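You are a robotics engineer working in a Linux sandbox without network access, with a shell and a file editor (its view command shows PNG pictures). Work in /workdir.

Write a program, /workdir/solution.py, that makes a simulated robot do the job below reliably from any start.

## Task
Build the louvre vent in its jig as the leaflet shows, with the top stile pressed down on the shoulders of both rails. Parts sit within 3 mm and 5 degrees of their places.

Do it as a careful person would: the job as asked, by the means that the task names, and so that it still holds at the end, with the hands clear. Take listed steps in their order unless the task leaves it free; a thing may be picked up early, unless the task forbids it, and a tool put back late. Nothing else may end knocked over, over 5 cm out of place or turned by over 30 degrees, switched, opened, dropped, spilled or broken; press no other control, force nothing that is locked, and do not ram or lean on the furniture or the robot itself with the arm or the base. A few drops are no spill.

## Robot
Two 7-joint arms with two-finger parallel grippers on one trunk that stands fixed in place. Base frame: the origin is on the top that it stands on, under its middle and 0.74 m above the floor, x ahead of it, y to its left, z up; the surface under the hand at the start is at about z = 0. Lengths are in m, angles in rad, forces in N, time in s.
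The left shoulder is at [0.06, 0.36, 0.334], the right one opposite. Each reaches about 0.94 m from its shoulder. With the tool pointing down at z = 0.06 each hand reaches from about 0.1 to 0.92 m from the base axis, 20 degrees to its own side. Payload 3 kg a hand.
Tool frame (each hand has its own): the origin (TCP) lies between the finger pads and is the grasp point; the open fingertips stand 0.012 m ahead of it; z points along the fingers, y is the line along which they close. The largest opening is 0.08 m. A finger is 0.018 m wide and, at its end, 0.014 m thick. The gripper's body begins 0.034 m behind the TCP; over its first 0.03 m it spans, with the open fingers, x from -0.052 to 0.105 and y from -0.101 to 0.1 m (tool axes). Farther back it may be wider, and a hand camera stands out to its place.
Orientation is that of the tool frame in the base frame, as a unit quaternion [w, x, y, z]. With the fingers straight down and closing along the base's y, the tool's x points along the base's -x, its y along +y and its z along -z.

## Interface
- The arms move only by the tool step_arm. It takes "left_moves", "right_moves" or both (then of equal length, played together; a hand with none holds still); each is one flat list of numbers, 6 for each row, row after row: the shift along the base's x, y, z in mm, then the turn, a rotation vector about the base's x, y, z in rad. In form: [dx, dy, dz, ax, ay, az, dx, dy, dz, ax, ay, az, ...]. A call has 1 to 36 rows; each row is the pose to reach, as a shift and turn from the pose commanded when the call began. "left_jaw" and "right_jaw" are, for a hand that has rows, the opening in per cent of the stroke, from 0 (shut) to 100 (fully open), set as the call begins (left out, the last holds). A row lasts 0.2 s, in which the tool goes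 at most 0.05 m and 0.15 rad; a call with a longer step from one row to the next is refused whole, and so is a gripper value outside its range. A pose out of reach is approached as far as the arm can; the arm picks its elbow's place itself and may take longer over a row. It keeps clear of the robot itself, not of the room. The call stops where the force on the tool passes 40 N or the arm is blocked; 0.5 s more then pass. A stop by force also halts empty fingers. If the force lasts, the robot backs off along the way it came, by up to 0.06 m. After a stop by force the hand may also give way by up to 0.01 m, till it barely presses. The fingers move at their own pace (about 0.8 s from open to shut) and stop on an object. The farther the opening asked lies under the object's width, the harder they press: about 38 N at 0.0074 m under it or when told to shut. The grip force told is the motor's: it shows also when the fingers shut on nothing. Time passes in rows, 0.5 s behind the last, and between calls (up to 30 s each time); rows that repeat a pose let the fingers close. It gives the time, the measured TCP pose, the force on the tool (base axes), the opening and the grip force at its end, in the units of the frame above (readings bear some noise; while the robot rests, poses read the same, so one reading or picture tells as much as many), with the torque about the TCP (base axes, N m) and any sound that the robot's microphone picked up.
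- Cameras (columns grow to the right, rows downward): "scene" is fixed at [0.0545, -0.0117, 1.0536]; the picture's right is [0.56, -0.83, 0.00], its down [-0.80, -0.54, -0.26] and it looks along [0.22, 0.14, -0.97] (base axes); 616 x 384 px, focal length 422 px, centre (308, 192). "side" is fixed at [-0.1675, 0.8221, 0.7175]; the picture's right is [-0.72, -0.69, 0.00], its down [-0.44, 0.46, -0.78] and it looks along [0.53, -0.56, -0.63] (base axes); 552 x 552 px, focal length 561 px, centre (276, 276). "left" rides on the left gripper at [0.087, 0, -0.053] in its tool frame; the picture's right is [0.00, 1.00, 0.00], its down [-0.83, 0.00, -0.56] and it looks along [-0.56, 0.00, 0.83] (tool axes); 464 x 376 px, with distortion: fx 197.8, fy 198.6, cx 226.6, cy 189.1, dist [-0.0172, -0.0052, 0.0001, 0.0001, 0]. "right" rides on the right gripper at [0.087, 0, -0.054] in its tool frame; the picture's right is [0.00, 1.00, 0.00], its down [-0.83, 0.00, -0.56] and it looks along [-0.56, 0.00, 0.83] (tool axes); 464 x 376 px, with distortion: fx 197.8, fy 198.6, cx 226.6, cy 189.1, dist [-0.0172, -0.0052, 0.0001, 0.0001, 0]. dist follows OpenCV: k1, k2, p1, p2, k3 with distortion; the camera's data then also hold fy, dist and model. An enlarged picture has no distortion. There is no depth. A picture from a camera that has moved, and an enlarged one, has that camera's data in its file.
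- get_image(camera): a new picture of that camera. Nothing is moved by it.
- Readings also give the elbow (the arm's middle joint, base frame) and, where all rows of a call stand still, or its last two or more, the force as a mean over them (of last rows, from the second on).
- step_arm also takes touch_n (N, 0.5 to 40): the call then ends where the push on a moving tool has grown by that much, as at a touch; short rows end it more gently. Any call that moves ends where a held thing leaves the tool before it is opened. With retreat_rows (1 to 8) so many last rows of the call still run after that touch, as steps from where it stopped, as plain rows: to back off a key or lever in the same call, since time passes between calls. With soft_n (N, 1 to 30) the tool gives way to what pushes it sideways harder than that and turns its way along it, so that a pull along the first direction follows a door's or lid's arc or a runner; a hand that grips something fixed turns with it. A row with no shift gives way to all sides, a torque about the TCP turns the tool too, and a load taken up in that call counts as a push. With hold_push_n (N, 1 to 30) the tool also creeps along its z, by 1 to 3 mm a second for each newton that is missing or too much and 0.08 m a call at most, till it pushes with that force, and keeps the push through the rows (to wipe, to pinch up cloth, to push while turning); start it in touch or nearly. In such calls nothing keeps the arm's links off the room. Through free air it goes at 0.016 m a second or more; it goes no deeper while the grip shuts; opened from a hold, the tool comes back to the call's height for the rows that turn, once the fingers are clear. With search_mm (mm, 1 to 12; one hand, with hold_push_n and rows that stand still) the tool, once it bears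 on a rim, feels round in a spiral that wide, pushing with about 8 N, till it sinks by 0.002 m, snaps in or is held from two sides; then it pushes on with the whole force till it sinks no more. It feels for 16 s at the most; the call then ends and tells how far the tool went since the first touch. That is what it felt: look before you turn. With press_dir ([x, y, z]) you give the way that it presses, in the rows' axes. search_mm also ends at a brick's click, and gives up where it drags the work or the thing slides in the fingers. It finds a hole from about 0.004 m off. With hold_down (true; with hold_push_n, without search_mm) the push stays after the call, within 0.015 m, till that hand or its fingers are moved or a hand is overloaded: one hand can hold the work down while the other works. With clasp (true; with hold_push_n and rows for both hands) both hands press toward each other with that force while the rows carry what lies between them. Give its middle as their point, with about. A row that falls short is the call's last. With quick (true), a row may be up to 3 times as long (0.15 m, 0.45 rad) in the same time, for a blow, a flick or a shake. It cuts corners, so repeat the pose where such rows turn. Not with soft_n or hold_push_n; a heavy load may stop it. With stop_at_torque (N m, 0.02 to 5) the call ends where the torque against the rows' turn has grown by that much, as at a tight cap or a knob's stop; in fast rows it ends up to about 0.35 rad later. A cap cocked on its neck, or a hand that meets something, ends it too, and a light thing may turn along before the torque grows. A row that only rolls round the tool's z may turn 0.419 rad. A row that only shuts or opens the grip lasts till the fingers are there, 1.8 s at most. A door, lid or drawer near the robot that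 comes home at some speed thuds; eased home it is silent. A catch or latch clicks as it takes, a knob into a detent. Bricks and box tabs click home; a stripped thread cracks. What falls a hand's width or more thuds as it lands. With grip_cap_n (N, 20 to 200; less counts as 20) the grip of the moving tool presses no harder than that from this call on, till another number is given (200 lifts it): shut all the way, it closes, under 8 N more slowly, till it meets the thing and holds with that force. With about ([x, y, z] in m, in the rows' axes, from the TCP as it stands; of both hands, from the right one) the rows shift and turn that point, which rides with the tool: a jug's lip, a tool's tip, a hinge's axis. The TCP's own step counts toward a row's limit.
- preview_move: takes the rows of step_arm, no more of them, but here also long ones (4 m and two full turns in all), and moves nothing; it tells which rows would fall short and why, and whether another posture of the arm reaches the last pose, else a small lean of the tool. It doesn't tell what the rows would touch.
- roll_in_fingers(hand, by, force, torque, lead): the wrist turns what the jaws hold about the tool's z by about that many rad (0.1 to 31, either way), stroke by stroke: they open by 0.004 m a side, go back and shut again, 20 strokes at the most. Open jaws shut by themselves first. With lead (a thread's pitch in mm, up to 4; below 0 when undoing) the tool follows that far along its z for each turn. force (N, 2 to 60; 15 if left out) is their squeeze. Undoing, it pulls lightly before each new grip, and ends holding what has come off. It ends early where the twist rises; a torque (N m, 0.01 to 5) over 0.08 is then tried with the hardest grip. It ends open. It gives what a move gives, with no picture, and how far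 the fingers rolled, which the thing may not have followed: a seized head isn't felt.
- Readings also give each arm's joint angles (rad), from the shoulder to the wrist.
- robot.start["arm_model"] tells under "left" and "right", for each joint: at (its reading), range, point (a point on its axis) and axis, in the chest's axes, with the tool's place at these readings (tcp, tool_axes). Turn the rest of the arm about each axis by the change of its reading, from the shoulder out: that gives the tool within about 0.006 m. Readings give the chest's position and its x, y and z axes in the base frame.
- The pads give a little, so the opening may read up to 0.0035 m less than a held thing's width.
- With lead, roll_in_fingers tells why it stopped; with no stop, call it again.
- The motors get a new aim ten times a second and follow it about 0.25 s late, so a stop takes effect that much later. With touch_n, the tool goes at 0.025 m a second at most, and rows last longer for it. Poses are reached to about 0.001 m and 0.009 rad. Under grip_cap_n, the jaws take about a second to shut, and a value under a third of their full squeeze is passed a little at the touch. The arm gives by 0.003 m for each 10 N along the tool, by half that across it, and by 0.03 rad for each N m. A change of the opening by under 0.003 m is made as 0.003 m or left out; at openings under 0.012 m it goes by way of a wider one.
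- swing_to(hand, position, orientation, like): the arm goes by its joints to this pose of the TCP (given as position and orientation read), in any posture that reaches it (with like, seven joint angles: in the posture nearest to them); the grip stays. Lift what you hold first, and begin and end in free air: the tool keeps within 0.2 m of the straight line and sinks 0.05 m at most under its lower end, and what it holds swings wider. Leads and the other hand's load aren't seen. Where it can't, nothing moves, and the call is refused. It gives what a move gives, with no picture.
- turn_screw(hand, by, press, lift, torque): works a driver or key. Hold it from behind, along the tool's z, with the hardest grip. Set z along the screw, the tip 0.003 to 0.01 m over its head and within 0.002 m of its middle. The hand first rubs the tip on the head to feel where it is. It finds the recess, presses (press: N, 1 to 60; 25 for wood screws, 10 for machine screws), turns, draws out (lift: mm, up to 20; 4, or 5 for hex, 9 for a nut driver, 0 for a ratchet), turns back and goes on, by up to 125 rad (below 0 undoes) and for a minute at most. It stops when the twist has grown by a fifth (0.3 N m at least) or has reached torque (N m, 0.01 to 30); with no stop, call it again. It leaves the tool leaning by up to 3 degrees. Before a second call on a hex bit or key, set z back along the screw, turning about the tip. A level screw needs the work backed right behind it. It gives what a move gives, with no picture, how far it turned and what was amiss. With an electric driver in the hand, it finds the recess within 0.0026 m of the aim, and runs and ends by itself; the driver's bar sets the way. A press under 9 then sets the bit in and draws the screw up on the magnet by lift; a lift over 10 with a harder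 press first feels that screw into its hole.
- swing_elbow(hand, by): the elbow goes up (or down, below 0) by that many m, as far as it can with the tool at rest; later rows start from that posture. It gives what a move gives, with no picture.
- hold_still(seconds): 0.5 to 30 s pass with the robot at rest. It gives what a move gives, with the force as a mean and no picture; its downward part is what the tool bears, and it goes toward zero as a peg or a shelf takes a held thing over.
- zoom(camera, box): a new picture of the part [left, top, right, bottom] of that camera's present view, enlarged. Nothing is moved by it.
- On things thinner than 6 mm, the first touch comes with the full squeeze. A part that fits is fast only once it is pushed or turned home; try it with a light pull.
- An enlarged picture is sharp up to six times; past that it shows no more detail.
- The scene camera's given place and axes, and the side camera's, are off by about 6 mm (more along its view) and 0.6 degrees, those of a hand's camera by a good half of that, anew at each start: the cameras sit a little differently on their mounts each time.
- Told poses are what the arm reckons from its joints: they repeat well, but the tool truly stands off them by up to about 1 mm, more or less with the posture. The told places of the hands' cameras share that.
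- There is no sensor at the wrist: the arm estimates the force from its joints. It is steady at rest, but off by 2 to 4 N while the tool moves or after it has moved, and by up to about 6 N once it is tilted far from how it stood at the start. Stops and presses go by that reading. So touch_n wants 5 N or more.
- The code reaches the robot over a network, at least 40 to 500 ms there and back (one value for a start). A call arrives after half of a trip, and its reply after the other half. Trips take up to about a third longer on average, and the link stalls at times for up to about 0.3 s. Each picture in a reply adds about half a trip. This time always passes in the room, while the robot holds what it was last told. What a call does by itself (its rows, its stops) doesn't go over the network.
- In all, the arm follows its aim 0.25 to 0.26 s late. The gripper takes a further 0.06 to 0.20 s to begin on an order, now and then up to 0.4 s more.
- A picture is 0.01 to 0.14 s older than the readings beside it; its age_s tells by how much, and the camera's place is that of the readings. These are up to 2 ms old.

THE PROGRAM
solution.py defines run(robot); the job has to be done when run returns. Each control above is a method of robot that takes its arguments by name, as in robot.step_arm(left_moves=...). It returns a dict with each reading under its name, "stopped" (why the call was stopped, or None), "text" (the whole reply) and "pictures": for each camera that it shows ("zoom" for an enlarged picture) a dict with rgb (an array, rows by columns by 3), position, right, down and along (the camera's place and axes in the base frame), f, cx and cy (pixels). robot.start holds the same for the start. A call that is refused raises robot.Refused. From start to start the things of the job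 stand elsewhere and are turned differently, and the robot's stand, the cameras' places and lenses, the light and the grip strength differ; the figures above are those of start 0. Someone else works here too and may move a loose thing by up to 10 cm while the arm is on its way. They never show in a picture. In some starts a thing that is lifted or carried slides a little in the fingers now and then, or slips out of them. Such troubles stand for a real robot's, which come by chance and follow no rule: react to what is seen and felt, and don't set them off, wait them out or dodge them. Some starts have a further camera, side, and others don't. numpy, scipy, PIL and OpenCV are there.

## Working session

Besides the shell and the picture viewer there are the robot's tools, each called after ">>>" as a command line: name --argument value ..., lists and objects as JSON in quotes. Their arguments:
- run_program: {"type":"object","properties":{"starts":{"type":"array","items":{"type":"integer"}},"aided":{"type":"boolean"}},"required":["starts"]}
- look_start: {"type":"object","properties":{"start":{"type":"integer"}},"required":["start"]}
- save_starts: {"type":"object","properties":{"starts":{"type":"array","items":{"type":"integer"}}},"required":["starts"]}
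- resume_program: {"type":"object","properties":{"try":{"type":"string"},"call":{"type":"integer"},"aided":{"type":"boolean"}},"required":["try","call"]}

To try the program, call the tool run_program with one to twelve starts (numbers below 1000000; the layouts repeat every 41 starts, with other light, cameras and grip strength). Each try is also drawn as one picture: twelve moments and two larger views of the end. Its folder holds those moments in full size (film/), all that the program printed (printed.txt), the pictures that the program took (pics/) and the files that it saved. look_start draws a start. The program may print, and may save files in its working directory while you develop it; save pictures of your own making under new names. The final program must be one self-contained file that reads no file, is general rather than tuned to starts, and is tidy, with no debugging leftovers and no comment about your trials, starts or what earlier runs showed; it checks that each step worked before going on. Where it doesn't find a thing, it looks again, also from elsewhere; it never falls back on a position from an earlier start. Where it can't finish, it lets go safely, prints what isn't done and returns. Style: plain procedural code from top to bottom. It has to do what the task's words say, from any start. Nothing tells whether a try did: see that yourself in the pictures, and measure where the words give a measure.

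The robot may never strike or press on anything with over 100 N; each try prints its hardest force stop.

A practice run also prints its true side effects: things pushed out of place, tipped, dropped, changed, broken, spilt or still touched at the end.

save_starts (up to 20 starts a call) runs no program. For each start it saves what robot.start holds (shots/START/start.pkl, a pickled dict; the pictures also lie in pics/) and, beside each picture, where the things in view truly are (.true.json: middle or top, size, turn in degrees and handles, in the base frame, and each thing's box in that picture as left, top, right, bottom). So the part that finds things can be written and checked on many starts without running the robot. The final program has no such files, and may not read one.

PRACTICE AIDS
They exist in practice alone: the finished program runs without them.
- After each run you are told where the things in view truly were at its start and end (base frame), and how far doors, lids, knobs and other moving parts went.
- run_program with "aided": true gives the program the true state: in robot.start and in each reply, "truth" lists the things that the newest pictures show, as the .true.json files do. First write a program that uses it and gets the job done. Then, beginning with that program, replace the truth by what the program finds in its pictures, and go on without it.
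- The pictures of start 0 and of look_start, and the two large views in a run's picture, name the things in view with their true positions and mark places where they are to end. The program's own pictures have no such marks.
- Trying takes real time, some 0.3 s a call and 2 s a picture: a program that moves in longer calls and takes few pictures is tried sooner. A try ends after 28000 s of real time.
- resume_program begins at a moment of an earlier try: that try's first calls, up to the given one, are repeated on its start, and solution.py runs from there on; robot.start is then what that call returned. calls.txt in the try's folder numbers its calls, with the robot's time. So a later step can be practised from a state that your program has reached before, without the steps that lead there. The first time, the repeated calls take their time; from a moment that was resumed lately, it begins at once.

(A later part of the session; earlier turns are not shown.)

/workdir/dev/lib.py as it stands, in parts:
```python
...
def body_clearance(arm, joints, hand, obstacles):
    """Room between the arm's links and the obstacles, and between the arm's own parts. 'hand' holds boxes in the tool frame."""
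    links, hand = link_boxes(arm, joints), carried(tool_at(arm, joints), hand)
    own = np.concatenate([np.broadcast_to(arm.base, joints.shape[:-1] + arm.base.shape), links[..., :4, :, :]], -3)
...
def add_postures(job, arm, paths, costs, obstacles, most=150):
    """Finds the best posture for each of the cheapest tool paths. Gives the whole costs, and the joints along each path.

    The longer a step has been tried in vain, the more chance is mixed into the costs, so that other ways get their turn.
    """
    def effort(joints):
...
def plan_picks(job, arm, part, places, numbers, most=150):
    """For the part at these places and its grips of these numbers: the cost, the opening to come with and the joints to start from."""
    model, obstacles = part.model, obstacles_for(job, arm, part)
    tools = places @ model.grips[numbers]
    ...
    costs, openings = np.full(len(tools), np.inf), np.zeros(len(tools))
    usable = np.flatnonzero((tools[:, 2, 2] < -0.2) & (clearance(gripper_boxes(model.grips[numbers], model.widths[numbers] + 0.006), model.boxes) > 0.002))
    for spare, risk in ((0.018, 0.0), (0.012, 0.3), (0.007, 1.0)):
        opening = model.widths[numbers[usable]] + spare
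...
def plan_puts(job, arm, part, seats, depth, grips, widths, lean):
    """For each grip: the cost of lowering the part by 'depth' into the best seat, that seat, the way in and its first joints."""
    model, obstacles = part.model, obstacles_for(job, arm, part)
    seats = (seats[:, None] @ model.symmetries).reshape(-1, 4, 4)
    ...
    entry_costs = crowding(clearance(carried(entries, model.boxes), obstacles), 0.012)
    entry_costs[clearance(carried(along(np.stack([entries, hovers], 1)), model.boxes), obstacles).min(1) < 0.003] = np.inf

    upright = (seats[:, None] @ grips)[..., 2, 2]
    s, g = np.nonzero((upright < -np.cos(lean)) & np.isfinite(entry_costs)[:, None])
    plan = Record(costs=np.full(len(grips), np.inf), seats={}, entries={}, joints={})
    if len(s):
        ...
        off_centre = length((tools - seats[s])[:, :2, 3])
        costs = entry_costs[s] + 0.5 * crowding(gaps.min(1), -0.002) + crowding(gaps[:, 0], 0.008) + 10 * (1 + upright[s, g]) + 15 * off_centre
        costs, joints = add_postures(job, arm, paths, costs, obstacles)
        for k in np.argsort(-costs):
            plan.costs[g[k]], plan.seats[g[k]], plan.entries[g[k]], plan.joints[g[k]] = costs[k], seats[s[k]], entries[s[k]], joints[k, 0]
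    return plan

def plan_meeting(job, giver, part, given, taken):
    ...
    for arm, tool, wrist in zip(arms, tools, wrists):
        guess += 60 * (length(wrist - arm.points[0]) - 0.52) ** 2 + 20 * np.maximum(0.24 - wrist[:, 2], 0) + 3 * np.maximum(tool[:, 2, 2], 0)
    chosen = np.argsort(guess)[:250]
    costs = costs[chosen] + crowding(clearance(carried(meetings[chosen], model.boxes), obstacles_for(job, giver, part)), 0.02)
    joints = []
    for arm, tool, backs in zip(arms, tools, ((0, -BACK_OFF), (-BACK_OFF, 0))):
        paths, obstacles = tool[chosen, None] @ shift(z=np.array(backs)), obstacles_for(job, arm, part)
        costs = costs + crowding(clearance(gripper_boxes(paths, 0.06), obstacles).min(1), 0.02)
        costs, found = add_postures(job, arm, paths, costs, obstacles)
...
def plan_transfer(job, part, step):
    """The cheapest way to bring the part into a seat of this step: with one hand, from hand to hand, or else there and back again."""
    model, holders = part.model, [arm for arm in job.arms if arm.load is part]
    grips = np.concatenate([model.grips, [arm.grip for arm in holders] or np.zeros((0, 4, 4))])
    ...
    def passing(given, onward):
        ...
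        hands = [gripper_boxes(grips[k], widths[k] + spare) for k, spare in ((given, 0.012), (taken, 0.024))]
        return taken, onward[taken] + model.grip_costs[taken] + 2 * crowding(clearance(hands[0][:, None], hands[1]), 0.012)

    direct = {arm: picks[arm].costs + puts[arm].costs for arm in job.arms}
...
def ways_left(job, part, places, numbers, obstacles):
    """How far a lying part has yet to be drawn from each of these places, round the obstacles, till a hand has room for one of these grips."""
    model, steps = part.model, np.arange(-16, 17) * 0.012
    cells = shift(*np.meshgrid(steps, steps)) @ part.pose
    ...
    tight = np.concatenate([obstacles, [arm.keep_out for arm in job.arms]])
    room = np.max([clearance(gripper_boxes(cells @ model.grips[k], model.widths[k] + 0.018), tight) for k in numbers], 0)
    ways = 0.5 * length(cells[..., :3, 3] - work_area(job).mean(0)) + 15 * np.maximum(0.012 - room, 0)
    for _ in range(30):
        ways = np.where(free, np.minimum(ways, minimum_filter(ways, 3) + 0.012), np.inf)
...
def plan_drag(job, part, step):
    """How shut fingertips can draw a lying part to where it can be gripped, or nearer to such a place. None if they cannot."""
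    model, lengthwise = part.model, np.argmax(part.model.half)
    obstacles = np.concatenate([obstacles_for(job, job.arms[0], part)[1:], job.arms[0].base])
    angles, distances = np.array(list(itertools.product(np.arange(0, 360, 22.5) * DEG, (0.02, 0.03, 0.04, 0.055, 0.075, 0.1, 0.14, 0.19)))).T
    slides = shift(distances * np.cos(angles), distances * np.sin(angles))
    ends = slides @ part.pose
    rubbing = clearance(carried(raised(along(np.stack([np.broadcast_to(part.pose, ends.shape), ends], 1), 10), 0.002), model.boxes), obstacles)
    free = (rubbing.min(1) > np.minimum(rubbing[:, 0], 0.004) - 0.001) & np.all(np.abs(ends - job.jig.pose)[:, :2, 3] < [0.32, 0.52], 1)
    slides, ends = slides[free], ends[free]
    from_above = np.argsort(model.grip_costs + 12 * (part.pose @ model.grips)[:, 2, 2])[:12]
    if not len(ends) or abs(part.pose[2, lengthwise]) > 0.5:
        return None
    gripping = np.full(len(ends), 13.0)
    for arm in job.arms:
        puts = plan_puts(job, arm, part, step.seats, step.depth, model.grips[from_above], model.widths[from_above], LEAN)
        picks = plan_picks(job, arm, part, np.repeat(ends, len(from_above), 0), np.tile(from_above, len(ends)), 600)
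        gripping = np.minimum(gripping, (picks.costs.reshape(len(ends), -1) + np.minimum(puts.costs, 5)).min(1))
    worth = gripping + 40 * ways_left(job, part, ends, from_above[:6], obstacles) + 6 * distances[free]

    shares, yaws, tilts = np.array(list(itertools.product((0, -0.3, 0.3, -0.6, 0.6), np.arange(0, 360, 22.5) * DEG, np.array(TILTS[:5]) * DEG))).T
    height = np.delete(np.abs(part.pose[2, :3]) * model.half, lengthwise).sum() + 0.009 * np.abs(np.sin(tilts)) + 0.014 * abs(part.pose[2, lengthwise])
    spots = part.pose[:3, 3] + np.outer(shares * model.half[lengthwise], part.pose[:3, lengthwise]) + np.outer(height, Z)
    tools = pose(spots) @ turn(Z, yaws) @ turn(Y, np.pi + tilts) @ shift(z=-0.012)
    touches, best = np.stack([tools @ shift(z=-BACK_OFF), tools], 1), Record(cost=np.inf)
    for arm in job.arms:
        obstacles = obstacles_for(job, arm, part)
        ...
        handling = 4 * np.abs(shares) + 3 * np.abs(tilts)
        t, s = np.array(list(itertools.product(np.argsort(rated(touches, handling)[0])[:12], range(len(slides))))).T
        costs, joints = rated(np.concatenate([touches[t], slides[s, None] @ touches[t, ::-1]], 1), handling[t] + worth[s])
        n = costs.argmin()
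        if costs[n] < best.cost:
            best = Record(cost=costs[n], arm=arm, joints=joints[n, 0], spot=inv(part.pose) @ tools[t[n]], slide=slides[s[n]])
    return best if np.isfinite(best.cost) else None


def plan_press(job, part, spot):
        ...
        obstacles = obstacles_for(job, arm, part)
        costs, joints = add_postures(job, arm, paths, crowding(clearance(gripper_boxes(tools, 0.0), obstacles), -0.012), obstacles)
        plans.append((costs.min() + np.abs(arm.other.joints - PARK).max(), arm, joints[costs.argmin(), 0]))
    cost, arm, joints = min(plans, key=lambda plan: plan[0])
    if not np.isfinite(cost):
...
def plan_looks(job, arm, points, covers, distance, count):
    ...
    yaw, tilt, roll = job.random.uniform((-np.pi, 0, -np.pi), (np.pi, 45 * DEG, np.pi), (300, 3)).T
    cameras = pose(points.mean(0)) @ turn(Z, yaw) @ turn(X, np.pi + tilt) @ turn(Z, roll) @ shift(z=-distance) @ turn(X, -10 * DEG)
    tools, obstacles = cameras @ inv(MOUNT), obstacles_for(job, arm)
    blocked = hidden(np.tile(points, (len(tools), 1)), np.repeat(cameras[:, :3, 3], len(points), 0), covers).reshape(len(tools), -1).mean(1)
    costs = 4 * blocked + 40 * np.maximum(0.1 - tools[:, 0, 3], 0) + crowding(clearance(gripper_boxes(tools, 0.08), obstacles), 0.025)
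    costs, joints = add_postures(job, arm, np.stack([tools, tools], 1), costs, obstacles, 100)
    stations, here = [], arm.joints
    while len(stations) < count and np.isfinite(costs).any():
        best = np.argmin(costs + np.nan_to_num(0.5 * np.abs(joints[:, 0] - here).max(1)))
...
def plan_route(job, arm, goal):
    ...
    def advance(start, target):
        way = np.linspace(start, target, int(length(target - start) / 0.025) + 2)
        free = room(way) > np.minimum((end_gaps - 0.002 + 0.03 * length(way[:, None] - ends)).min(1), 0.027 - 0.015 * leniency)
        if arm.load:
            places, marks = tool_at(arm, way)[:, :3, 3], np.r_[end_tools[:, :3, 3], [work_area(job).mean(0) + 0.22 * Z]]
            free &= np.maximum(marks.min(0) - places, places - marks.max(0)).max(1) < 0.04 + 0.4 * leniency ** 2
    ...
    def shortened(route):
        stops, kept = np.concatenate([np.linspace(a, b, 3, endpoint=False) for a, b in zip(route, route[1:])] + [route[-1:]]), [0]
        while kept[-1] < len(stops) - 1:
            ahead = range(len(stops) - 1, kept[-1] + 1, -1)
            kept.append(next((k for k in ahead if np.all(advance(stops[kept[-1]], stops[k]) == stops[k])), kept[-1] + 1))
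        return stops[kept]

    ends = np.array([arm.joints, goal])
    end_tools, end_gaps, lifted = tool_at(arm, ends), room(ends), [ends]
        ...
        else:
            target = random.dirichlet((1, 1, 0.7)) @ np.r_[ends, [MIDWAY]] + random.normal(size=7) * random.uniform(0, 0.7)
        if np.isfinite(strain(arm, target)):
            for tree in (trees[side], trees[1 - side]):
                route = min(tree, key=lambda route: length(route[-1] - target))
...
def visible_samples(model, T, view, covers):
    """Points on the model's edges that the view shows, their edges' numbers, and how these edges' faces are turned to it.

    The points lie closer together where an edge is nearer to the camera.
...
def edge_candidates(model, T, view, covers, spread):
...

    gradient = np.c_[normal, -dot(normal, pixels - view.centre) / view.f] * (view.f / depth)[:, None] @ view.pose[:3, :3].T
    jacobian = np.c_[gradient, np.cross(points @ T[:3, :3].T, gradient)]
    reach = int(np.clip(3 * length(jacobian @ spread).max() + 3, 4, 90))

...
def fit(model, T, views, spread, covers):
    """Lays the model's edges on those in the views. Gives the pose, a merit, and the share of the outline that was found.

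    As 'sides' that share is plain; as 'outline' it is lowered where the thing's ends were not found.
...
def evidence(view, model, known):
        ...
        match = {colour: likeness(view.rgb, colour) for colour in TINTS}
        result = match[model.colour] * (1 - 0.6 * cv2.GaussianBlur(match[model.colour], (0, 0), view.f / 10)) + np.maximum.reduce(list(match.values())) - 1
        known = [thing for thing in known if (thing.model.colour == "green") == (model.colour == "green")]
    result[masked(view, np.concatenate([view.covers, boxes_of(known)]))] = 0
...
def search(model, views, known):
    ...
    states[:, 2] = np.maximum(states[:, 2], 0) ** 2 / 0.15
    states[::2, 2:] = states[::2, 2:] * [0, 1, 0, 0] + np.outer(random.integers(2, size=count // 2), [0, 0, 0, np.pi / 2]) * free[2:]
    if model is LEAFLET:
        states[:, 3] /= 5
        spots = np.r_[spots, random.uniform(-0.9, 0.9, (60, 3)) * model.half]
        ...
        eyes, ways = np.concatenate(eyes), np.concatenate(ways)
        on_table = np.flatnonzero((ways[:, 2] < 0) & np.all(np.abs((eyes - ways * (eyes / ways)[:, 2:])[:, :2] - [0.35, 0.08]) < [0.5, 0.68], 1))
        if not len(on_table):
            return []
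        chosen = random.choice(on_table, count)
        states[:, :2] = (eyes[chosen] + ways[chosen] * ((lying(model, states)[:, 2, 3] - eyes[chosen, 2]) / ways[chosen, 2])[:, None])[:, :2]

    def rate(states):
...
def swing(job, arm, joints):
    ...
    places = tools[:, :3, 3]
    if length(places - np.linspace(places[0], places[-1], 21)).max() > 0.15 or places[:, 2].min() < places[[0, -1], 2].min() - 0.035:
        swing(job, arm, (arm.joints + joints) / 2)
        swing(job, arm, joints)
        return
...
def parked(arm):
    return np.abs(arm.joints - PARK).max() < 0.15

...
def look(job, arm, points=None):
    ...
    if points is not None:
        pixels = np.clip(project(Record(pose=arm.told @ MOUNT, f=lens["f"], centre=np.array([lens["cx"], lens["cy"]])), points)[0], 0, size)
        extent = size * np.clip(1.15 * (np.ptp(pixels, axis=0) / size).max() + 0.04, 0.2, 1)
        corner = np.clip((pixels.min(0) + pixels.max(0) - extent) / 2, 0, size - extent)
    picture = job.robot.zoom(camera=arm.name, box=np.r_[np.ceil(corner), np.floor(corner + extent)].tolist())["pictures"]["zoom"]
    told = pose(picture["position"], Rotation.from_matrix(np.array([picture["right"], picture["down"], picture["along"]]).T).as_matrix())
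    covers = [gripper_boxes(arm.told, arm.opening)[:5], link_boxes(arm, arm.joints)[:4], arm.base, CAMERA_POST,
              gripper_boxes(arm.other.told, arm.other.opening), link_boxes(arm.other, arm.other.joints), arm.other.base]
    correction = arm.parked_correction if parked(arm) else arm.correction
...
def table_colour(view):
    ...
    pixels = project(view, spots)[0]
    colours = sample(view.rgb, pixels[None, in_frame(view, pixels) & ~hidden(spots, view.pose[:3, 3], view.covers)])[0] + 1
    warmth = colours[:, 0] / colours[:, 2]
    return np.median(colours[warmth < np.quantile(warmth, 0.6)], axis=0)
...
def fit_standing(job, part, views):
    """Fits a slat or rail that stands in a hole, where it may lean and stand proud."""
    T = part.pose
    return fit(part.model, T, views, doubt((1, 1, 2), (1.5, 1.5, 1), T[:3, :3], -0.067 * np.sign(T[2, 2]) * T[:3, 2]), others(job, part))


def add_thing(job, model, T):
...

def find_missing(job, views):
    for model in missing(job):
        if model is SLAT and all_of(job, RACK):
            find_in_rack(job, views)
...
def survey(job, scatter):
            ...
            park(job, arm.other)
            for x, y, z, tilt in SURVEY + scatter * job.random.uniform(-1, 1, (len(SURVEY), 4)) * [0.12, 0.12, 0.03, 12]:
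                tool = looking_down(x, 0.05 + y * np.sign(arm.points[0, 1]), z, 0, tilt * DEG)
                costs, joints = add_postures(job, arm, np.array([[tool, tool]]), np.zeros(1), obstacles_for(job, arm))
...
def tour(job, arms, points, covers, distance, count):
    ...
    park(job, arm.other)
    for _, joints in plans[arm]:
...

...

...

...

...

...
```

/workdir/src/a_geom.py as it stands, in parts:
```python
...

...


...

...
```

```bash
cd /workdir; cp -r src src_v31; PYTHONPATH=dev python3 - <<'EOF'
from ed import *
f='a_geom.py'
sub(f,'''    return np.asarray(points, float) @ T[..., :3, :3].swapaxes(-1,
                                                               -2) + (T[:3, 3] if T.ndim == 2 else T[..., None, :3, 3])
''','''    origin = T[:3, 3] if T.ndim == 2 else T[..., None, :3, 3]
    return origin + np.asarray(points, float) @ T[..., :3, :3].swapaxes(-1, -2)
''')
sub(f,'''# ---------------------------------------------------------------- boxes: poses with half sizes and a rounding in the last row
''','''# ---------------------------------------------------------------- boxes
''')
sub(f,'''def box(T, half, rounding=0.0):
''','''def box(T, half, rounding=0.0):
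    """A box is a pose whose last row holds its half sizes and the radius by which it is padded."""
''')
sub(f,'''        on_a = offset + np.einsum("ni,nij->nj",
                                  np.clip(dot(edges, (on_b - offset)[:, None]), -A[:, 3, :3], A[:, 3, :3]), edges)
    crossed = np.cross(edges[:, :, None], np.eye(3)).reshape(-1, 9, 3)
    axes = unit(np.concatenate([np.broadcast_to(np.eye(3), edges.shape), edges, crossed, (on_a - on_b)[:, None]], 1)
                + 1e-9)
    apart = np.abs(axes @ offset[..., None]) - np.abs(axes) @ B[:, 3, :3, None] - np.abs(axes @ edges.swapaxes(1, 2)) @ A[:, 3, :3, None]
    gaps = np.full(near.shape, FAR)
    gaps[near] = apart.max((1, 2)) - A[:, 3, 3] - B[:, 3, 3]
''','''        in_a = np.clip(dot(edges, (on_b - offset)[:, None]), -A[:, 3, :3], A[:, 3, :3])
        on_a = offset + np.einsum("ni,nij->nj", in_a, edges)
    crossed = np.cross(edges[:, :, None], np.eye(3)).reshape(-1, 9, 3)
    axes = [np.broadcast_to(np.eye(3), edges.shape), edges, crossed, (on_a - on_b)[:, None]]
    axes = unit(np.concatenate(axes, 1) + 1e-9)
    extents = np.abs(axes) @ B[:, 3, :3, None] + np.abs(axes @ edges.swapaxes(1, 2)) @ A[:, 3, :3, None]
    gaps = np.full(near.shape, FAR)
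    gaps[near] = (np.abs(axes @ offset[..., None]) - extents).max((1, 2)) - A[:, 3, 3] - B[:, 3, 3]
''')
f='b_kit.py'
sub(f,'''        cost = abs(tilt) / 40 + abs(offset) / 80 + 0.4 * (max(depths) - depth) / max(depths)
        found.append((pose(position * MM, axes_along(side * approach, flip * closing)) @ turn(Y, tilt * DEG),
                      width * MM, cost))
''','''        tool = pose(position * MM, axes_along(side * approach, flip * closing)) @ turn(Y, tilt * DEG)
        cost = abs(tilt) / 40 + abs(offset) / 80 + 0.4 * (max(depths) - depth) / max(depths)
        found.append((tool, width * MM, cost))
''')
f='c_arm.py'
sub(f,'''OUT_OF_BOUNDS = np.array([block((-1, -0.38), (-2, 2), (0, 2)), block((1, 2), (-2, 2), (0, 2)),
                          block((-1, 2), (0.92, 2), (0, 2)),
                          block((-1, 2), (-2, -0.92), (0, 2)), block((-1, 2), (-2, -0.62), (0, 0.3))])
''','''OUT_OF_BOUNDS = np.array([block((-1, -0.38), (-2, 2), (0, 2)), block((1, 2), (-2, 2), (0, 2)),
                          block((-1, 2), (0.92, 2), (0, 2)), block((-1, 2), (-2, -0.92), (0, 2)),
                          block((-1, 2), (-2, -0.62), (0, 0.3))])
''')
sub(f,'''    last, wrist_side, shoulder_side = np.array(list(itertools.product(np.linspace(low[6] + 0.1, high[6] - 0.1, 48), (1, -1), (1, -1)))).T
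''','''    last, wrist_side, shoulder_side = combinations(np.linspace(low[6] + 0.1, high[6] - 0.1, 48), (1, -1), (1, -1))
''')
sub(f,'''    q4 = reading(3, angle_for_product(axes[3], forearm, upper,
                                      (forearm @ forearm + upper @ upper - dot(span, span)) / 2, -1))
''','''    bend = (forearm @ forearm + upper @ upper - dot(span, span)) / 2
    q4 = reading(3, angle_for_product(axes[3], forearm, upper, bend, -1))
''')
sub('a_geom.py','''class Setback(Exception):
    """A step did not work out."""

''','''class Setback(Exception):
    """A step did not work out."""


def combinations(*choices):
    """Every combination of the choices, as one array for each of them."""
    return np.array(list(itertools.product(*choices))).T

''')
f='d_plan.py'
sub(f,'''    """Room between the arm's links and the obstacles, and between the arm's own parts. 'hand' holds boxes in the tool frame."""
''','''    """Room between the links and the obstacles, and between the arm's own parts ('hand' is in the tool frame)."""
''')
sub(f,'''    """Finds the best posture for each of the cheapest tool paths. Gives the whole costs, and the joints along each path.

    The longer a step has been tried in vain, the more chance is mixed into the costs, so that other ways get their turn.
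''','''    """Finds the best posture for each of the cheapest tool paths. Gives the whole costs, and the joints along each.

    The longer a step has been tried in vain, the more chance is mixed into the costs, so that other ways get a turn.
''')
sub(f,'''    """For the part at these places and its grips of these numbers: the cost, the opening to come with and the joints to start from."""
''','''    """For the part at these places and its grips of these numbers: the cost, the opening and the first joints."""
''')
sub(f,'''    usable = np.flatnonzero((tools[:, 2, 2] < -0.2) & (clearance(gripper_boxes(model.grips[numbers], model.widths[numbers] + 0.006), model.boxes) > 0.002))
''','''    fitting = clearance(gripper_boxes(model.grips[numbers], model.widths[numbers] + 0.006), model.boxes) > 0.002
    usable = np.flatnonzero(fitting & (tools[:, 2, 2] < -0.2))
''')
sub(f,'''    """For each grip: the cost of lowering the part by 'depth' into the best seat, that seat, the way in and its first joints."""
''','''    """For each grip: the cost of lowering the part by 'depth' into the best seat, that seat and the first joints."""
''')
sub(f,'''    entry_costs[clearance(carried(along(np.stack([entries, hovers], 1)), model.boxes),
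                          obstacles).min(1) < 0.003] = np.inf
''','''    ways_in = along(np.stack([entries, hovers], 1))
    entry_costs[clearance(carried(ways_in, model.boxes), obstacles).min(1) < 0.003] = np.inf
''')
sub(f,'''seats={}, entries={}, joints={})''','''seats={}, joints={})''')
sub(f,'''        costs = entry_costs[s] + 0.5 * crowding(gaps.min(1), -0.002) + crowding(gaps[:, 0], 0.008) + 10 * (1 + upright[s, g]) + 15 * off_centre
''','''        costs = entry_costs[s] + 10 * (1 + upright[s, g]) + 15 * off_centre
        costs += 0.5 * crowding(gaps.min(1), -0.002) + crowding(gaps[:, 0], 0.008)
''')
sub(f,'''            plan.costs[g[k]], plan.seats[g[k]], plan.entries[g[k]], plan.joints[g[k]] = costs[k], seats[s[k]], entries[s[k]], joints[k, 0]
''','''            plan.costs[g[k]], plan.seats[g[k]], plan.joints[g[k]] = costs[k], seats[s[k]], joints[k, 0]
''')
sub(f,'''        guess += 60 * (length(wrist - arm.points[0])
                       - 0.52) ** 2 + 20 * np.maximum(0.24 - wrist[:, 2], 0) + 3 * np.maximum(tool[:, 2, 2], 0)
    chosen = np.argsort(guess)[:250]
    costs = costs[chosen] + crowding(clearance(carried(meetings[chosen], model.boxes), obstacles_for(job, giver, part)),
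                                     0.02)
    joints = []
''','''        guess += 60 * (length(wrist - arm.points[0]) - 0.52) ** 2
        guess += 20 * np.maximum(0.24 - wrist[:, 2], 0) + 3 * np.maximum(tool[:, 2, 2], 0)
    chosen = np.argsort(guess)[:250]
    room = clearance(carried(meetings[chosen], model.boxes), obstacles_for(job, giver, part))
    costs, joints = costs[chosen] + crowding(room, 0.02), []
''')
sub(f,'''    """The cheapest way to bring the part into a seat of this step: with one hand, from hand to hand, or else there and back again."""
''','''    """The cheapest way to bring the part into a seat of this step: in one hand, or passed over once, or else twice."""
''')
sub(f,'''        return taken, onward[taken] + model.grip_costs[taken] + 2 * crowding(clearance(hands[0][:, None], hands[1]), 0.012)
''','''        room = clearance(hands[0][:, None], hands[1])
        return taken, onward[taken] + model.grip_costs[taken] + 2 * crowding(room, 0.012)
''')
sub(f,'''    """How far a lying part has yet to be drawn from each of these places, round the obstacles, till a hand has room for one of these grips."""
''','''    """How far a lying part must be drawn from each place, round the obstacles, till one of these grips has room."""
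''')
sub(f,'''    room = np.max([clearance(gripper_boxes(cells @ model.grips[k], model.widths[k] + 0.018), tight) for k in numbers],
                  0)
''','''    hands = [gripper_boxes(cells @ model.grips[k], model.widths[k] + 0.018) for k in numbers]
    room = np.max([clearance(hand, tight) for hand in hands], 0)
''')
sub(f,'''    """How shut fingertips can draw a lying part to where it can be gripped, or nearer to such a place. None if they cannot."""
''','''    """How shut fingertips can draw a lying part to, or toward, a place where it can be gripped. None if they can't."""
''')
sub(f,'''    angles, distances = np.array(list(itertools.product(np.arange(0, 360, 22.5) * DEG, (0.02, 0.03, 0.04, 0.055, 0.075, 0.1, 0.14, 0.19)))).T
''','''    all_round = np.arange(0, 360, 22.5) * DEG
    angles, distances = combinations(all_round, (0.02, 0.03, 0.04, 0.055, 0.075, 0.1, 0.14, 0.19))
''')
sub(f,'''    rubbing = clearance(carried(raised(along(np.stack([np.broadcast_to(part.pose, ends.shape), ends], 1), 10), 0.002),
                                model.boxes), obstacles)
    free = (rubbing.min(1) > np.minimum(rubbing[:, 0], 0.004)
            - 0.001) & np.all(np.abs(ends - job.jig.pose)[:, :2, 3] < [0.32, 0.52], 1)
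''','''    tracks = along(np.stack([np.broadcast_to(part.pose, ends.shape), ends], 1), 10)
    rubbing = clearance(carried(raised(tracks, 0.002), model.boxes), obstacles)
    free = rubbing.min(1) > np.minimum(rubbing[:, 0], 0.004) - 0.001
    free &= np.all(np.abs(ends - job.jig.pose)[:, :2, 3] < [0.32, 0.52], 1)
''')
sub(f,'''    gripping = np.full(len(ends), 13.0)
    for arm in job.arms:
        puts = plan_puts(job, arm, part, step.seats, step.depth, model.grips[from_above],
                         model.widths[from_above], LEAN)
''','''    gripping, grips, widths = np.full(len(ends), 13.0), model.grips[from_above], model.widths[from_above]
    for arm in job.arms:
        puts = plan_puts(job, arm, part, step.seats, step.depth, grips, widths, LEAN)
''')
sub(f,'''    shares, yaws, tilts = np.array(list(itertools.product((0, -0.3, 0.3, -0.6, 0.6), np.arange(0, 360, 22.5) * DEG, np.array(TILTS[:5]) * DEG))).T
    height = np.delete(np.abs(part.pose[2, :3]) * model.half,
                       lengthwise).sum() + 0.009 * np.abs(np.sin(tilts)) + 0.014 * abs(part.pose[2, lengthwise])
    spots = part.pose[:3, 3] + np.outer(shares * model.half[lengthwise],
                                        part.pose[:3, lengthwise]) + np.outer(height, Z)
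''','''    shares, yaws, tilts = combinations((0, -0.3, 0.3, -0.6, 0.6), all_round, np.array(TILTS[:5]) * DEG)
    axis, back = part.pose[:3, lengthwise], np.delete(np.abs(part.pose[2, :3]) * model.half, lengthwise).sum()
    heights = back + 0.009 * np.abs(np.sin(tilts)) + 0.014 * abs(axis[2])
    spots = part.pose[:3, 3] + np.outer(shares * model.half[lengthwise], axis) + np.outer(heights, Z)
''')
sub(f,'''        t, s = np.array(list(itertools.product(np.argsort(rated(touches, handling)[0])[:12], range(len(slides))))).T
        costs, joints = rated(np.concatenate([touches[t], slides[s, None] @ touches[t, ::-1]], 1),
                              handling[t] + worth[s])
''','''        t, s = combinations(np.argsort(rated(touches, handling)[0])[:12], range(len(slides)))
        strokes = np.concatenate([touches[t], slides[s, None] @ touches[t, ::-1]], 1)
        costs, joints = rated(strokes, handling[t] + worth[s])
''')
sub(f,'''            best = Record(cost=costs[n], arm=arm, joints=joints[n, 0],
                          spot=inv(part.pose) @ tools[t[n]], slide=slides[s[n]])
''','''            spot = inv(part.pose) @ tools[t[n]]
            best = Record(cost=costs[n], arm=arm, joints=joints[n, 0], spot=spot, slide=slides[s[n]])
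''')
sub(f,'''        costs, joints = add_postures(job, arm, paths, crowding(clearance(gripper_boxes(tools, 0.0), obstacles), -0.012),
                                     obstacles)
''','''        costs = crowding(clearance(gripper_boxes(tools, 0.0), obstacles), -0.012)
        costs, joints = add_postures(job, arm, paths, costs, obstacles)
''')
sub(f,'''    cameras = pose(points.mean(0)) @ turn(Z, yaw) @ turn(X, np.pi + tilt) @ turn(Z, roll) @ shift(z=-distance) @ turn(X, -10 * DEG)
''','''    aims = pose(points.mean(0)) @ turn(Z, yaw) @ turn(X, np.pi + tilt) @ turn(Z, roll)
    cameras = aims @ shift(z=-distance) @ turn(X, -10 * DEG)
''')
sub(f,'''    blocked = hidden(np.tile(points, (len(tools), 1)), np.repeat(cameras[:, :3, 3], len(points), 0),
                     covers).reshape(len(tools), -1).mean(1)
    costs = 4 * blocked + 40 * np.maximum(0.1 - tools[:, 0, 3],
                                          0) + crowding(clearance(gripper_boxes(tools, 0.08), obstacles), 0.025)
''','''    blocked = hidden(np.tile(points, (len(tools), 1)), np.repeat(cameras[:, :3, 3], len(points), 0), covers)
    costs = 4 * blocked.reshape(len(tools), -1).mean(1) + 40 * np.maximum(0.1 - tools[:, 0, 3], 0)
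    costs += crowding(clearance(gripper_boxes(tools, 0.08), obstacles), 0.025)
''')
sub(f,'''        free = room(way) > np.minimum((end_gaps - 0.002 + 0.03 * length(way[:, None] - ends)).min(1),
                                      0.027 - 0.015 * leniency)
''','''        near_ends = (end_gaps - 0.002 + 0.03 * length(way[:, None] - ends)).min(1)
        free = room(way) > np.minimum(near_ends, 0.027 - 0.015 * leniency)
''')
sub(f,'''        stops, kept = np.concatenate([np.linspace(a, b, 3, endpoint=False) for a, b in zip(route, route[1:])]
                                     + [route[-1:]]), [0]
        while kept[-1] < len(stops) - 1:
            ahead = range(len(stops) - 1, kept[-1] + 1, -1)
            kept.append(next((k for k in ahead if np.all(advance(stops[kept[-1]], stops[k]) == stops[k])),
                             kept[-1] + 1))
''','''        legs = [np.linspace(a, b, 3, endpoint=False) for a, b in zip(route, route[1:])]
        stops, kept = np.concatenate(legs + [route[-1:]]), [0]
        while kept[-1] < len(stops) - 1:
            ahead = range(len(stops) - 1, kept[-1] + 1, -1)
            reached = (k for k in ahead if np.all(advance(stops[kept[-1]], stops[k]) == stops[k]))
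            kept.append(next(reached, kept[-1] + 1))
''')
sub(f,'''            target = random.dirichlet((1, 1, 0.7)) @ np.r_[ends,
                                                           [MIDWAY]] + random.normal(size=7) * random.uniform(0, 0.7)
''','''            between = random.dirichlet((1, 1, 0.7)) @ np.r_[ends, [MIDWAY]]
            target = between + random.normal(size=7) * random.uniform(0, 0.7)
''')
f='e_fit.py'
sub(f,'''    """Points on the model's edges that the view shows, their edges' numbers, and how these edges' faces are turned to it.
''','''    """Points on the model's edges that the view shows, their edges' numbers, and how their faces are turned to it.
''')
sub(f,'''    gradient = np.c_[normal, -dot(normal, pixels
                                  - view.centre) / view.f] * (view.f / depth)[:, None] @ view.pose[:3, :3].T
''','''    slope = np.c_[normal, -dot(normal, pixels - view.centre) / view.f]
    gradient = slope * (view.f / depth)[:, None] @ view.pose[:3, :3].T
''')
sub(f,'''    """Lays the model's edges on those in the views. Gives the pose, a merit, and the share of the outline that was found.
''','''    """Lays the model's edges on those in the views. Gives the pose, a merit, and the share of the outline found.
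''')
f='f_find.py'
sub(f,'''        result = match[model.colour] * (1 - 0.6 * cv2.GaussianBlur(match[model.colour], (0, 0), view.f / 10)) + np.maximum.reduce(list(match.values())) - 1
''','''        expanse = cv2.GaussianBlur(match[model.colour], (0, 0), view.f / 10)
        result = match[model.colour] * (1 - 0.6 * expanse) + np.maximum.reduce(list(match.values())) - 1
''')
sub(f,'''    states[::2, 2:] = states[::2, 2:] * [0, 1, 0, 0] + np.outer(random.integers(2, size=count // 2),
                                                                [0, 0, 0, np.pi / 2]) * free[2:]
''','''    on_edge = np.outer(random.integers(2, size=count // 2), [0, 0, 0, np.pi / 2]) * free[2:]
    states[::2, 2:] = states[::2, 2:] * [0, 1, 0, 0] + on_edge
''')
sub(f,'''        on_table = np.flatnonzero((ways[:, 2] < 0) & np.all(np.abs((eyes - ways * (eyes / ways)[:, 2:])[:, :2] - [0.35, 0.08]) < [0.5, 0.68], 1))
''','''        hits = (eyes - ways * (eyes / ways)[:, 2:])[:, :2]
        on_table = np.flatnonzero((ways[:, 2] < 0) & np.all(np.abs(hits - [0.35, 0.08]) < [0.5, 0.68], 1))
''')
sub(f,'''        states[:, :2] = (eyes[chosen] + ways[chosen] * ((lying(model, states)[:, 2, 3] - eyes[chosen, 2]) / ways[chosen, 2])[:, None])[:, :2]
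''','''        runs = (lying(model, states)[:, 2, 3] - eyes[chosen, 2]) / ways[chosen, 2]
        states[:, :2] = (eyes[chosen] + ways[chosen] * runs[:, None])[:, :2]
''')
f='g_act.py'
sub(f,'''    if length(places - np.linspace(places[0], places[-1],
                                   21)).max() > 0.15 or places[:, 2].min() < places[[0, -1], 2].min() - 0.035:
''','''    stray = length(places - np.linspace(places[0], places[-1], 21)).max()
    if stray > 0.15 or places[:, 2].min() < places[[0, -1], 2].min() - 0.035:
''')
sub(f,'''        pixels = np.clip(project(Record(pose=arm.told @ MOUNT, f=lens["f"], centre=np.array([lens["cx"], lens["cy"]])),
                                 points)[0], 0, size)
''','''        camera = Record(pose=arm.told @ MOUNT, f=lens["f"], centre=np.array([lens["cx"], lens["cy"]]))
        pixels = np.clip(project(camera, points)[0], 0, size)
''')
sub(f,'''    picture = job.robot.zoom(camera=arm.name, box=np.r_[np.ceil(corner),
                                                        np.floor(corner + extent)].tolist())["pictures"]["zoom"]
    told = pose(picture["position"], Rotation.from_matrix(np.array([picture["right"], picture["down"], picture["along"]]).T).as_matrix())
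''','''    window = np.r_[np.ceil(corner), np.floor(corner + extent)].tolist()
    picture = job.robot.zoom(camera=arm.name, box=window)["pictures"]["zoom"]
    axes = np.array([picture["right"], picture["down"], picture["along"]]).T
    told = pose(picture["position"], Rotation.from_matrix(axes).as_matrix())
''')
sub(f,'''    colours = sample(view.rgb, pixels[None, in_frame(view, pixels) & ~hidden(spots, view.pose[:3, 3], view.covers)])[0] + 1
''','''    shown = in_frame(view, pixels) & ~hidden(spots, view.pose[:3, 3], view.covers)
    colours = sample(view.rgb, pixels[None, shown])[0] + 1
''')
f='h_know.py'
sub(f,'''    T = part.pose
    return fit(part.model, T, views, doubt((1, 1, 2), (1.5, 1.5, 1), T[:3, :3], -0.067 * np.sign(T[2, 2]) * T[:3, 2]),
               others(job, part))
''','''    axes = part.pose[:3, :3]
    foot = -0.067 * np.sign(axes[2, 2]) * axes[:, 2]
    return fit(part.model, part.pose, views, doubt((1, 1, 2), (1.5, 1.5, 1), axes, foot), others(job, part))
''')
sub(f,'''def find_missing(job, views):
''','''def find_missing(job, views):
    """Takes in all that the views show of what is missing: the jig first, and slats outside the rack last."""
''')
sub(f,'''            for x, y, z, tilt in SURVEY + scatter * job.random.uniform(-1, 1, (len(SURVEY), 4)) * [0.12, 0.12, 0.03, 12]:
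''','''            changes = scatter * job.random.uniform(-1, 1, (len(SURVEY), 4)) * [0.12, 0.12, 0.03, 12]
            for x, y, z, tilt in SURVEY + changes:
''')
sub(f,'''    arm = min(arms, key=lambda arm: sum(cost - 20 for cost, _ in plans[arm])
              + 0.3 * np.abs(arm.other.joints - PARK).max())
''','''    costs = {arm: sum(cost - 20 for cost, _ in plans[arm]) + 0.3 * off_park(arm.other) for arm in arms}
    arm = min(arms, key=costs.get)
''')
sub('d_plan.py','''np.abs(arm.other.joints - PARK).max()''','''off_park(arm.other)''')
sub('g_act.py','''    return np.abs(arm.joints - PARK).max() < 0.15''','''    return off_park(arm) < 0.15''')
sub('c_arm.py','''def gripper_boxes(tool, opening):''','''def off_park(arm):
    return np.abs(arm.joints - PARK).max()


def gripper_boxes(tool, opening):''')
sub(f,'''    """Looks for whatever is missing: round the place where it was, then over the whole table, each time from elsewhere."""
''','''    """Looks for what is missing: round the place where it was, then over the whole table, each time from elsewhere."""
''')
sub(f,'''    """Finds from views of the jig how the hand cameras truly sit, at work and when parked, and measures everything anew."""
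''','''    """Finds from views of the jig how the hand cameras truly sit, at work and parked, and measures all things anew."""
''')
sub(f,'''                sightings.append((view, seen.pose, np.linalg.inv(np.linalg.cholesky(np.linalg.inv(seen.information + 100 * np.eye(6)) + noise @ noise.T))))
''','''                variance = inv(seen.information + 100 * np.eye(6)) + noise @ noise.T
                sightings.append((view, seen.pose, inv(np.linalg.cholesky(variance))))
''')
sub(f,'''    """Views of these points from both hands, each shifted so that it shows the jig and its stile just where they are known to be."""
''','''    """Views of these points from both hands, each shifted so that it shows the jig and its stile where they are."""
''')
sub(f,'''    """Finds how the part sits in the fingers, and to the mouth of its seat. The pads hold it square, but it may slide and turn between them."""
''','''    """Finds how the held part sits in the fingers, and to the mouth of its seat. Tells whether it sits as before.

    The pads hold it square, but it may slide and turn between them.
    """
''')
sub(f,'''    squared = arm.told @ inv(pose(grip[:3, 3] * (1 - np.abs(closing)),
                                  axes_along(grip[:3, 2] * (1 - np.abs(closing)), closing)))
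''','''    in_plane = 1 - np.abs(closing)
    squared = arm.told @ inv(pose(grip[:3, 3] * in_plane, axes_along(grip[:3, 2] * in_plane, closing)))
''')
sub(f,'''        return [look(job, each, corners(part))
                for each in job.arms] if mouth is None else work_views(job, np.r_[corners(part), mouth])
''','''        if mouth is None:
            return [look(job, each, corners(part)) for each in job.arms]
        return work_views(job, np.r_[corners(part), mouth])
''')
sub(f,'''        along_pads, across_pads, angles = job.random.normal(size=(3, 6000)) * job.random.uniform(0.2, 1, 6000) * [[0.05], [0.01], [0.5]]
        slid = arm.told @ turn(Y, angles) @ inv(arm.told) @ squared @ pose(np.c_[along_pads, across_pads] @ pad_axes[:, ::2].T)
''','''        slips = job.random.normal(size=(3, 6000)) * job.random.uniform(0.2, 1, 6000) * [[0.05], [0.01], [0.5]]
        slid = arm.told @ turn(Y, slips[2]) @ inv(arm.told) @ squared @ pose(slips[:2].T @ pad_axes[:, ::2].T)
''')
f='i_job.py'
sub(f,'''    standing = abs(part.pose[2, part.model.half.argmax()]) > 0.95
    result = fit_standing(job, part, [view]) if standing else fit(part.model, part.pose, [view], doubt((4, 4, 1), (0.5, 0.5, 2)), others(job, part))
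''','''    if abs(part.pose[2, part.model.half.argmax()]) > 0.95:
        result = fit_standing(job, part, [view])
    else:
        result = fit(part.model, part.pose, [view], doubt((4, 4, 1), (0.5, 0.5, 2)), others(job, part))
''')
sub(f,'''def let_go(job, arm, spare, back):
''','''def let_go(job, arm, spare, back):
    """Opens the fingers by 'spare' more than the part's width and draws the hand back."""
''')
sub(f,'''def pick(job, part, plan):
''','''def pick(job, part, plan):
    """Grips a loose part, lifts it and sees how it hangs."""
''')
sub(f,'''def hand_over(job, part, plan):
''','''def hand_over(job, part, plan):
    """Passes the held part to the other hand."""
''')
sub(f,'''    """Presses the held part down lightly and works it to and fro, so that it slides off the chamfer that it has caught on."""
''','''    """Presses the held part down lightly and works it to and fro, so that it slides off a chamfer that holds it up."""
''')
sub(f,'''    result = fit(STILE, place, views, doubt((1, 1, 2), 0.7),
                 others(job, part)) if part.model is STILE else fit_standing(job, part, views)
''','''    if part.model is STILE:
        result = fit(STILE, place, views, doubt((1, 1, 2), 0.7), others(job, part))
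    else:
        result = fit_standing(job, part, views)
''')
sub(f,'''    """Works through the steps till all are done, a part cannot be found, or a step has been tried in vain for too long."""
''','''    """Works through the steps till all are done, a part cannot be found, or a step has been tried in vain too often."""
''')
EOF
grep -n '.\{121,\}' src/*.py; grep -n entries src/*.py dev/wrap.py dev/t_*.py; ./build.sh; python3 dev/unused.py; python3 -m pyflakes dev/lib.py 2>&1 | head; cat dev/t_plan.py | head -60; cat dev/t_find.py | head -40
```

```text
src/d_plan.py:102:    entries = raised(hovers @ pose(np.tile(ways, (len(seats), 1))), 0.04 if depth < 0.02 else 0.005)
src/d_plan.py:104:    entry_costs = crowding(clearance(carried(entries, model.boxes), obstacles), 0.012)
src/d_plan.py:105:    ways_in = along(np.stack([entries, hovers], 1))
src/d_plan.py:113:        paths = np.stack([entries[s] @ grips[g], hovers[s] @ grips[g], tools, tools @ shift(z=-0.05)], 1)
['pose', 'rotation', 'shift', 'turn', 'flat', 'inv', 'apply', 'raised', 'length', 'unit', 'dot', 'block', 'rod', 'ring', 'mirrored', 'tool_at', 'link_boxes', 'off_park', 'gripper_boxes', 'boxes_of', 'rays', 'in_frame', 'sample', 'set_jaws', 'travel', 'parked', 'park', 'all_of', 'corners', 'others', 'top_of', 'built_in', 'add_thing', 'missing', 'height_over', 'run']
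python3.13: No module named pyflakes
import sys,time
from world import *
np.seterr(all='ignore'); np.set_printoptions(precision=0,suppress=True,linewidth=200)
def displace(job,part,rng):
    ob=np.concatenate([others(job,part),job.arms[0].base,job.arms[1].base,CAMERA_POST])
    for _ in range(100):
        a,d=rng.uniform(0,2*np.pi),rng.uniform(0.05,0.1)
        T=shift(d*np.cos(a),d*np.sin(a))@part.pose
        if clearance(carried(T,part.model.boxes),ob)>0.005: part.pose=T; return
def routes(job,plan):
    try:
        plan_route(job,plan.arm,plan.joints if hasattr(plan,'slide') else plan.picks.joints[plan.given]); return True
    except Setback: return False
def simulate(s,seed):
    job=world(s); rng=np.random.default_rng(seed*100+s); out=[]
    while open_steps(job):
        step=open_steps(job)[0]
        seated=[occupant(job,o.model,seat) for o in steps_of(job) for seat in o.seats]
        parts=sorted((p for p in all_of(job,step.model) if p not in seated),key=lambda p:length((p.pose-job.jig.pose)[:2,3]))
        if step.model is SLAT: parts[0].pose=step.seats[0]; continue
        if seed: displace(job,parts[0],rng)
        job.tries=job.chance=0; note_=''
        while job.tries<10:
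            job.tries+=1; job.chance+=job.tries>4
            plan=None
            for p in parts:
                plan=plan_transfer(job,p,step)
                if plan: break
            if plan:
                if not routes(job,plan): note_+='R'; continue
                note_+='%s%s%.0f'%(plan.arm.name[0],'h' if plan.meeting else '',plan.cost); p.pose=step.seats[0]; break
            for p in parts:
                plan=plan_drag(job,p,step)
                if plan: break
            if not plan: note_+='X'; continue
            if not routes(job,plan): note_+='r'; continue
            note_+='(D%s %s>%s)'%(plan.arm.name[0],p.pose[:2,3]*1000,plan.slide[:2,3]*1000); p.pose=plan.slide@p.pose
        else:
            note_+=' FAIL %s yaw %.0f'%(parts[0].pose[:3,3]*1000,np.arctan2(*(parts[0].pose@inv(step.model.rest))[1::-1,0])/DEG); parts[0].pose=step.seats[0]
        out.append(step.model.name+':'+note_)
    return out
if __name__=='__main__':
    for seed in map(int,sys.argv[1].split(',')):
        for s in (map(int,sys.argv[2:]) if sys.argv[2:] else range(40)):
            t=time.time(); print(s,seed,'  '.join(simulate(s,seed)),'t%.0f'%(time.time()-t),flush=True)
import sys,time
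from surveys import *
np.seterr(all='ignore'); np.set_printoptions(precision=0,suppress=True,linewidth=200)
for run in sys.argv[1:] or RUNS:
  for corrected in (False,True):
    job,views=survey_views(run,corrected); true=job.things; t=time.time()
    job.things,job.jig=([true[0]],true[0]) if corrected else ([],None)
    find_missing(job,views)
    err=[(x.model.name,min(length((x.pose-y.pose)[:3,3]) for y in true if y.model is x.model)*1000) for x in job.things]
    print(run,corrected,'missing',[m.name for m in missing(job)],'max err %.1f'%max(e for n,e in err),[(n,round(e)) for n,e in err if e>7],'%.0f s'%(time.time()-t),flush=True)
```

```bash
cd /workdir/dev; export OMP_NUM_THREADS=1; (timeout 500 python3 t_plan.py 1 8 9 12 13 16 22 27 > /tmp/tp.txt 2>&1 &); timeout 400 python3 t_find.py 2>&1 | head -12; sleep 20; cat /tmp/tp.txt
```

```text
020_start0 False missing [] max err 12.7 [('rail', 13)] 26 s
020_start0 True missing [] max err 2.6 [] 26 s
020_start16 False missing [] max err 4.7 [] 25 s
020_start16 True missing [] max err 3.3 [] 31 s
020_start22 False missing [] max err 9.3 [('jig', 8), ('slat rack', 9), ('slat', 8), ('slat', 9), ('slat', 8), ('slat', 9), ('slat', 9), ('slat', 9)] 35 s
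020_start22 True missing [] max err 4.9 [] 27 s
020_start8 False missing [] max err 4.5 [] 31 s
020_start8 True missing [] max err 2.6 [] 31 s
021_start16 False missing [] max err 4.7 [] 27 s
021_start16 True missing [] max err 3.1 [] 26 s
021_start22 False missing [] max err 8.9 [('jig', 7), ('slat rack', 8), ('slat', 9), ('slat', 8), ('slat', 8), ('slat', 8), ('slat', 9), ('slat', 8)] 35 s
021_start22 True missing [] max err 4.7 [] 30 s
8 1 stile:r3  rail:(Dr [171. 212.]>[-21. -21.])rh7  rail:(Dr [217. 430.]>[ 51. -21.])lh10  stile:r2 t76
9 1 stile:r2  rail:rh6  rail:lh6  stile:lh13 t16
12 1 stile:r2  rail:lh7  rail:lh7  stile:r5 t14
13 1 stile:r1  rail:lh8  rail:lh8  stile:(Dl [528. 177.]>[-39. -39.])r1 t41
16 1 stile:r3  rail:rh7  rail:lh8  stile:r2 t14
22 1 stile:r4  rail:rh8  rail:lh8  stile:r4 t13
```

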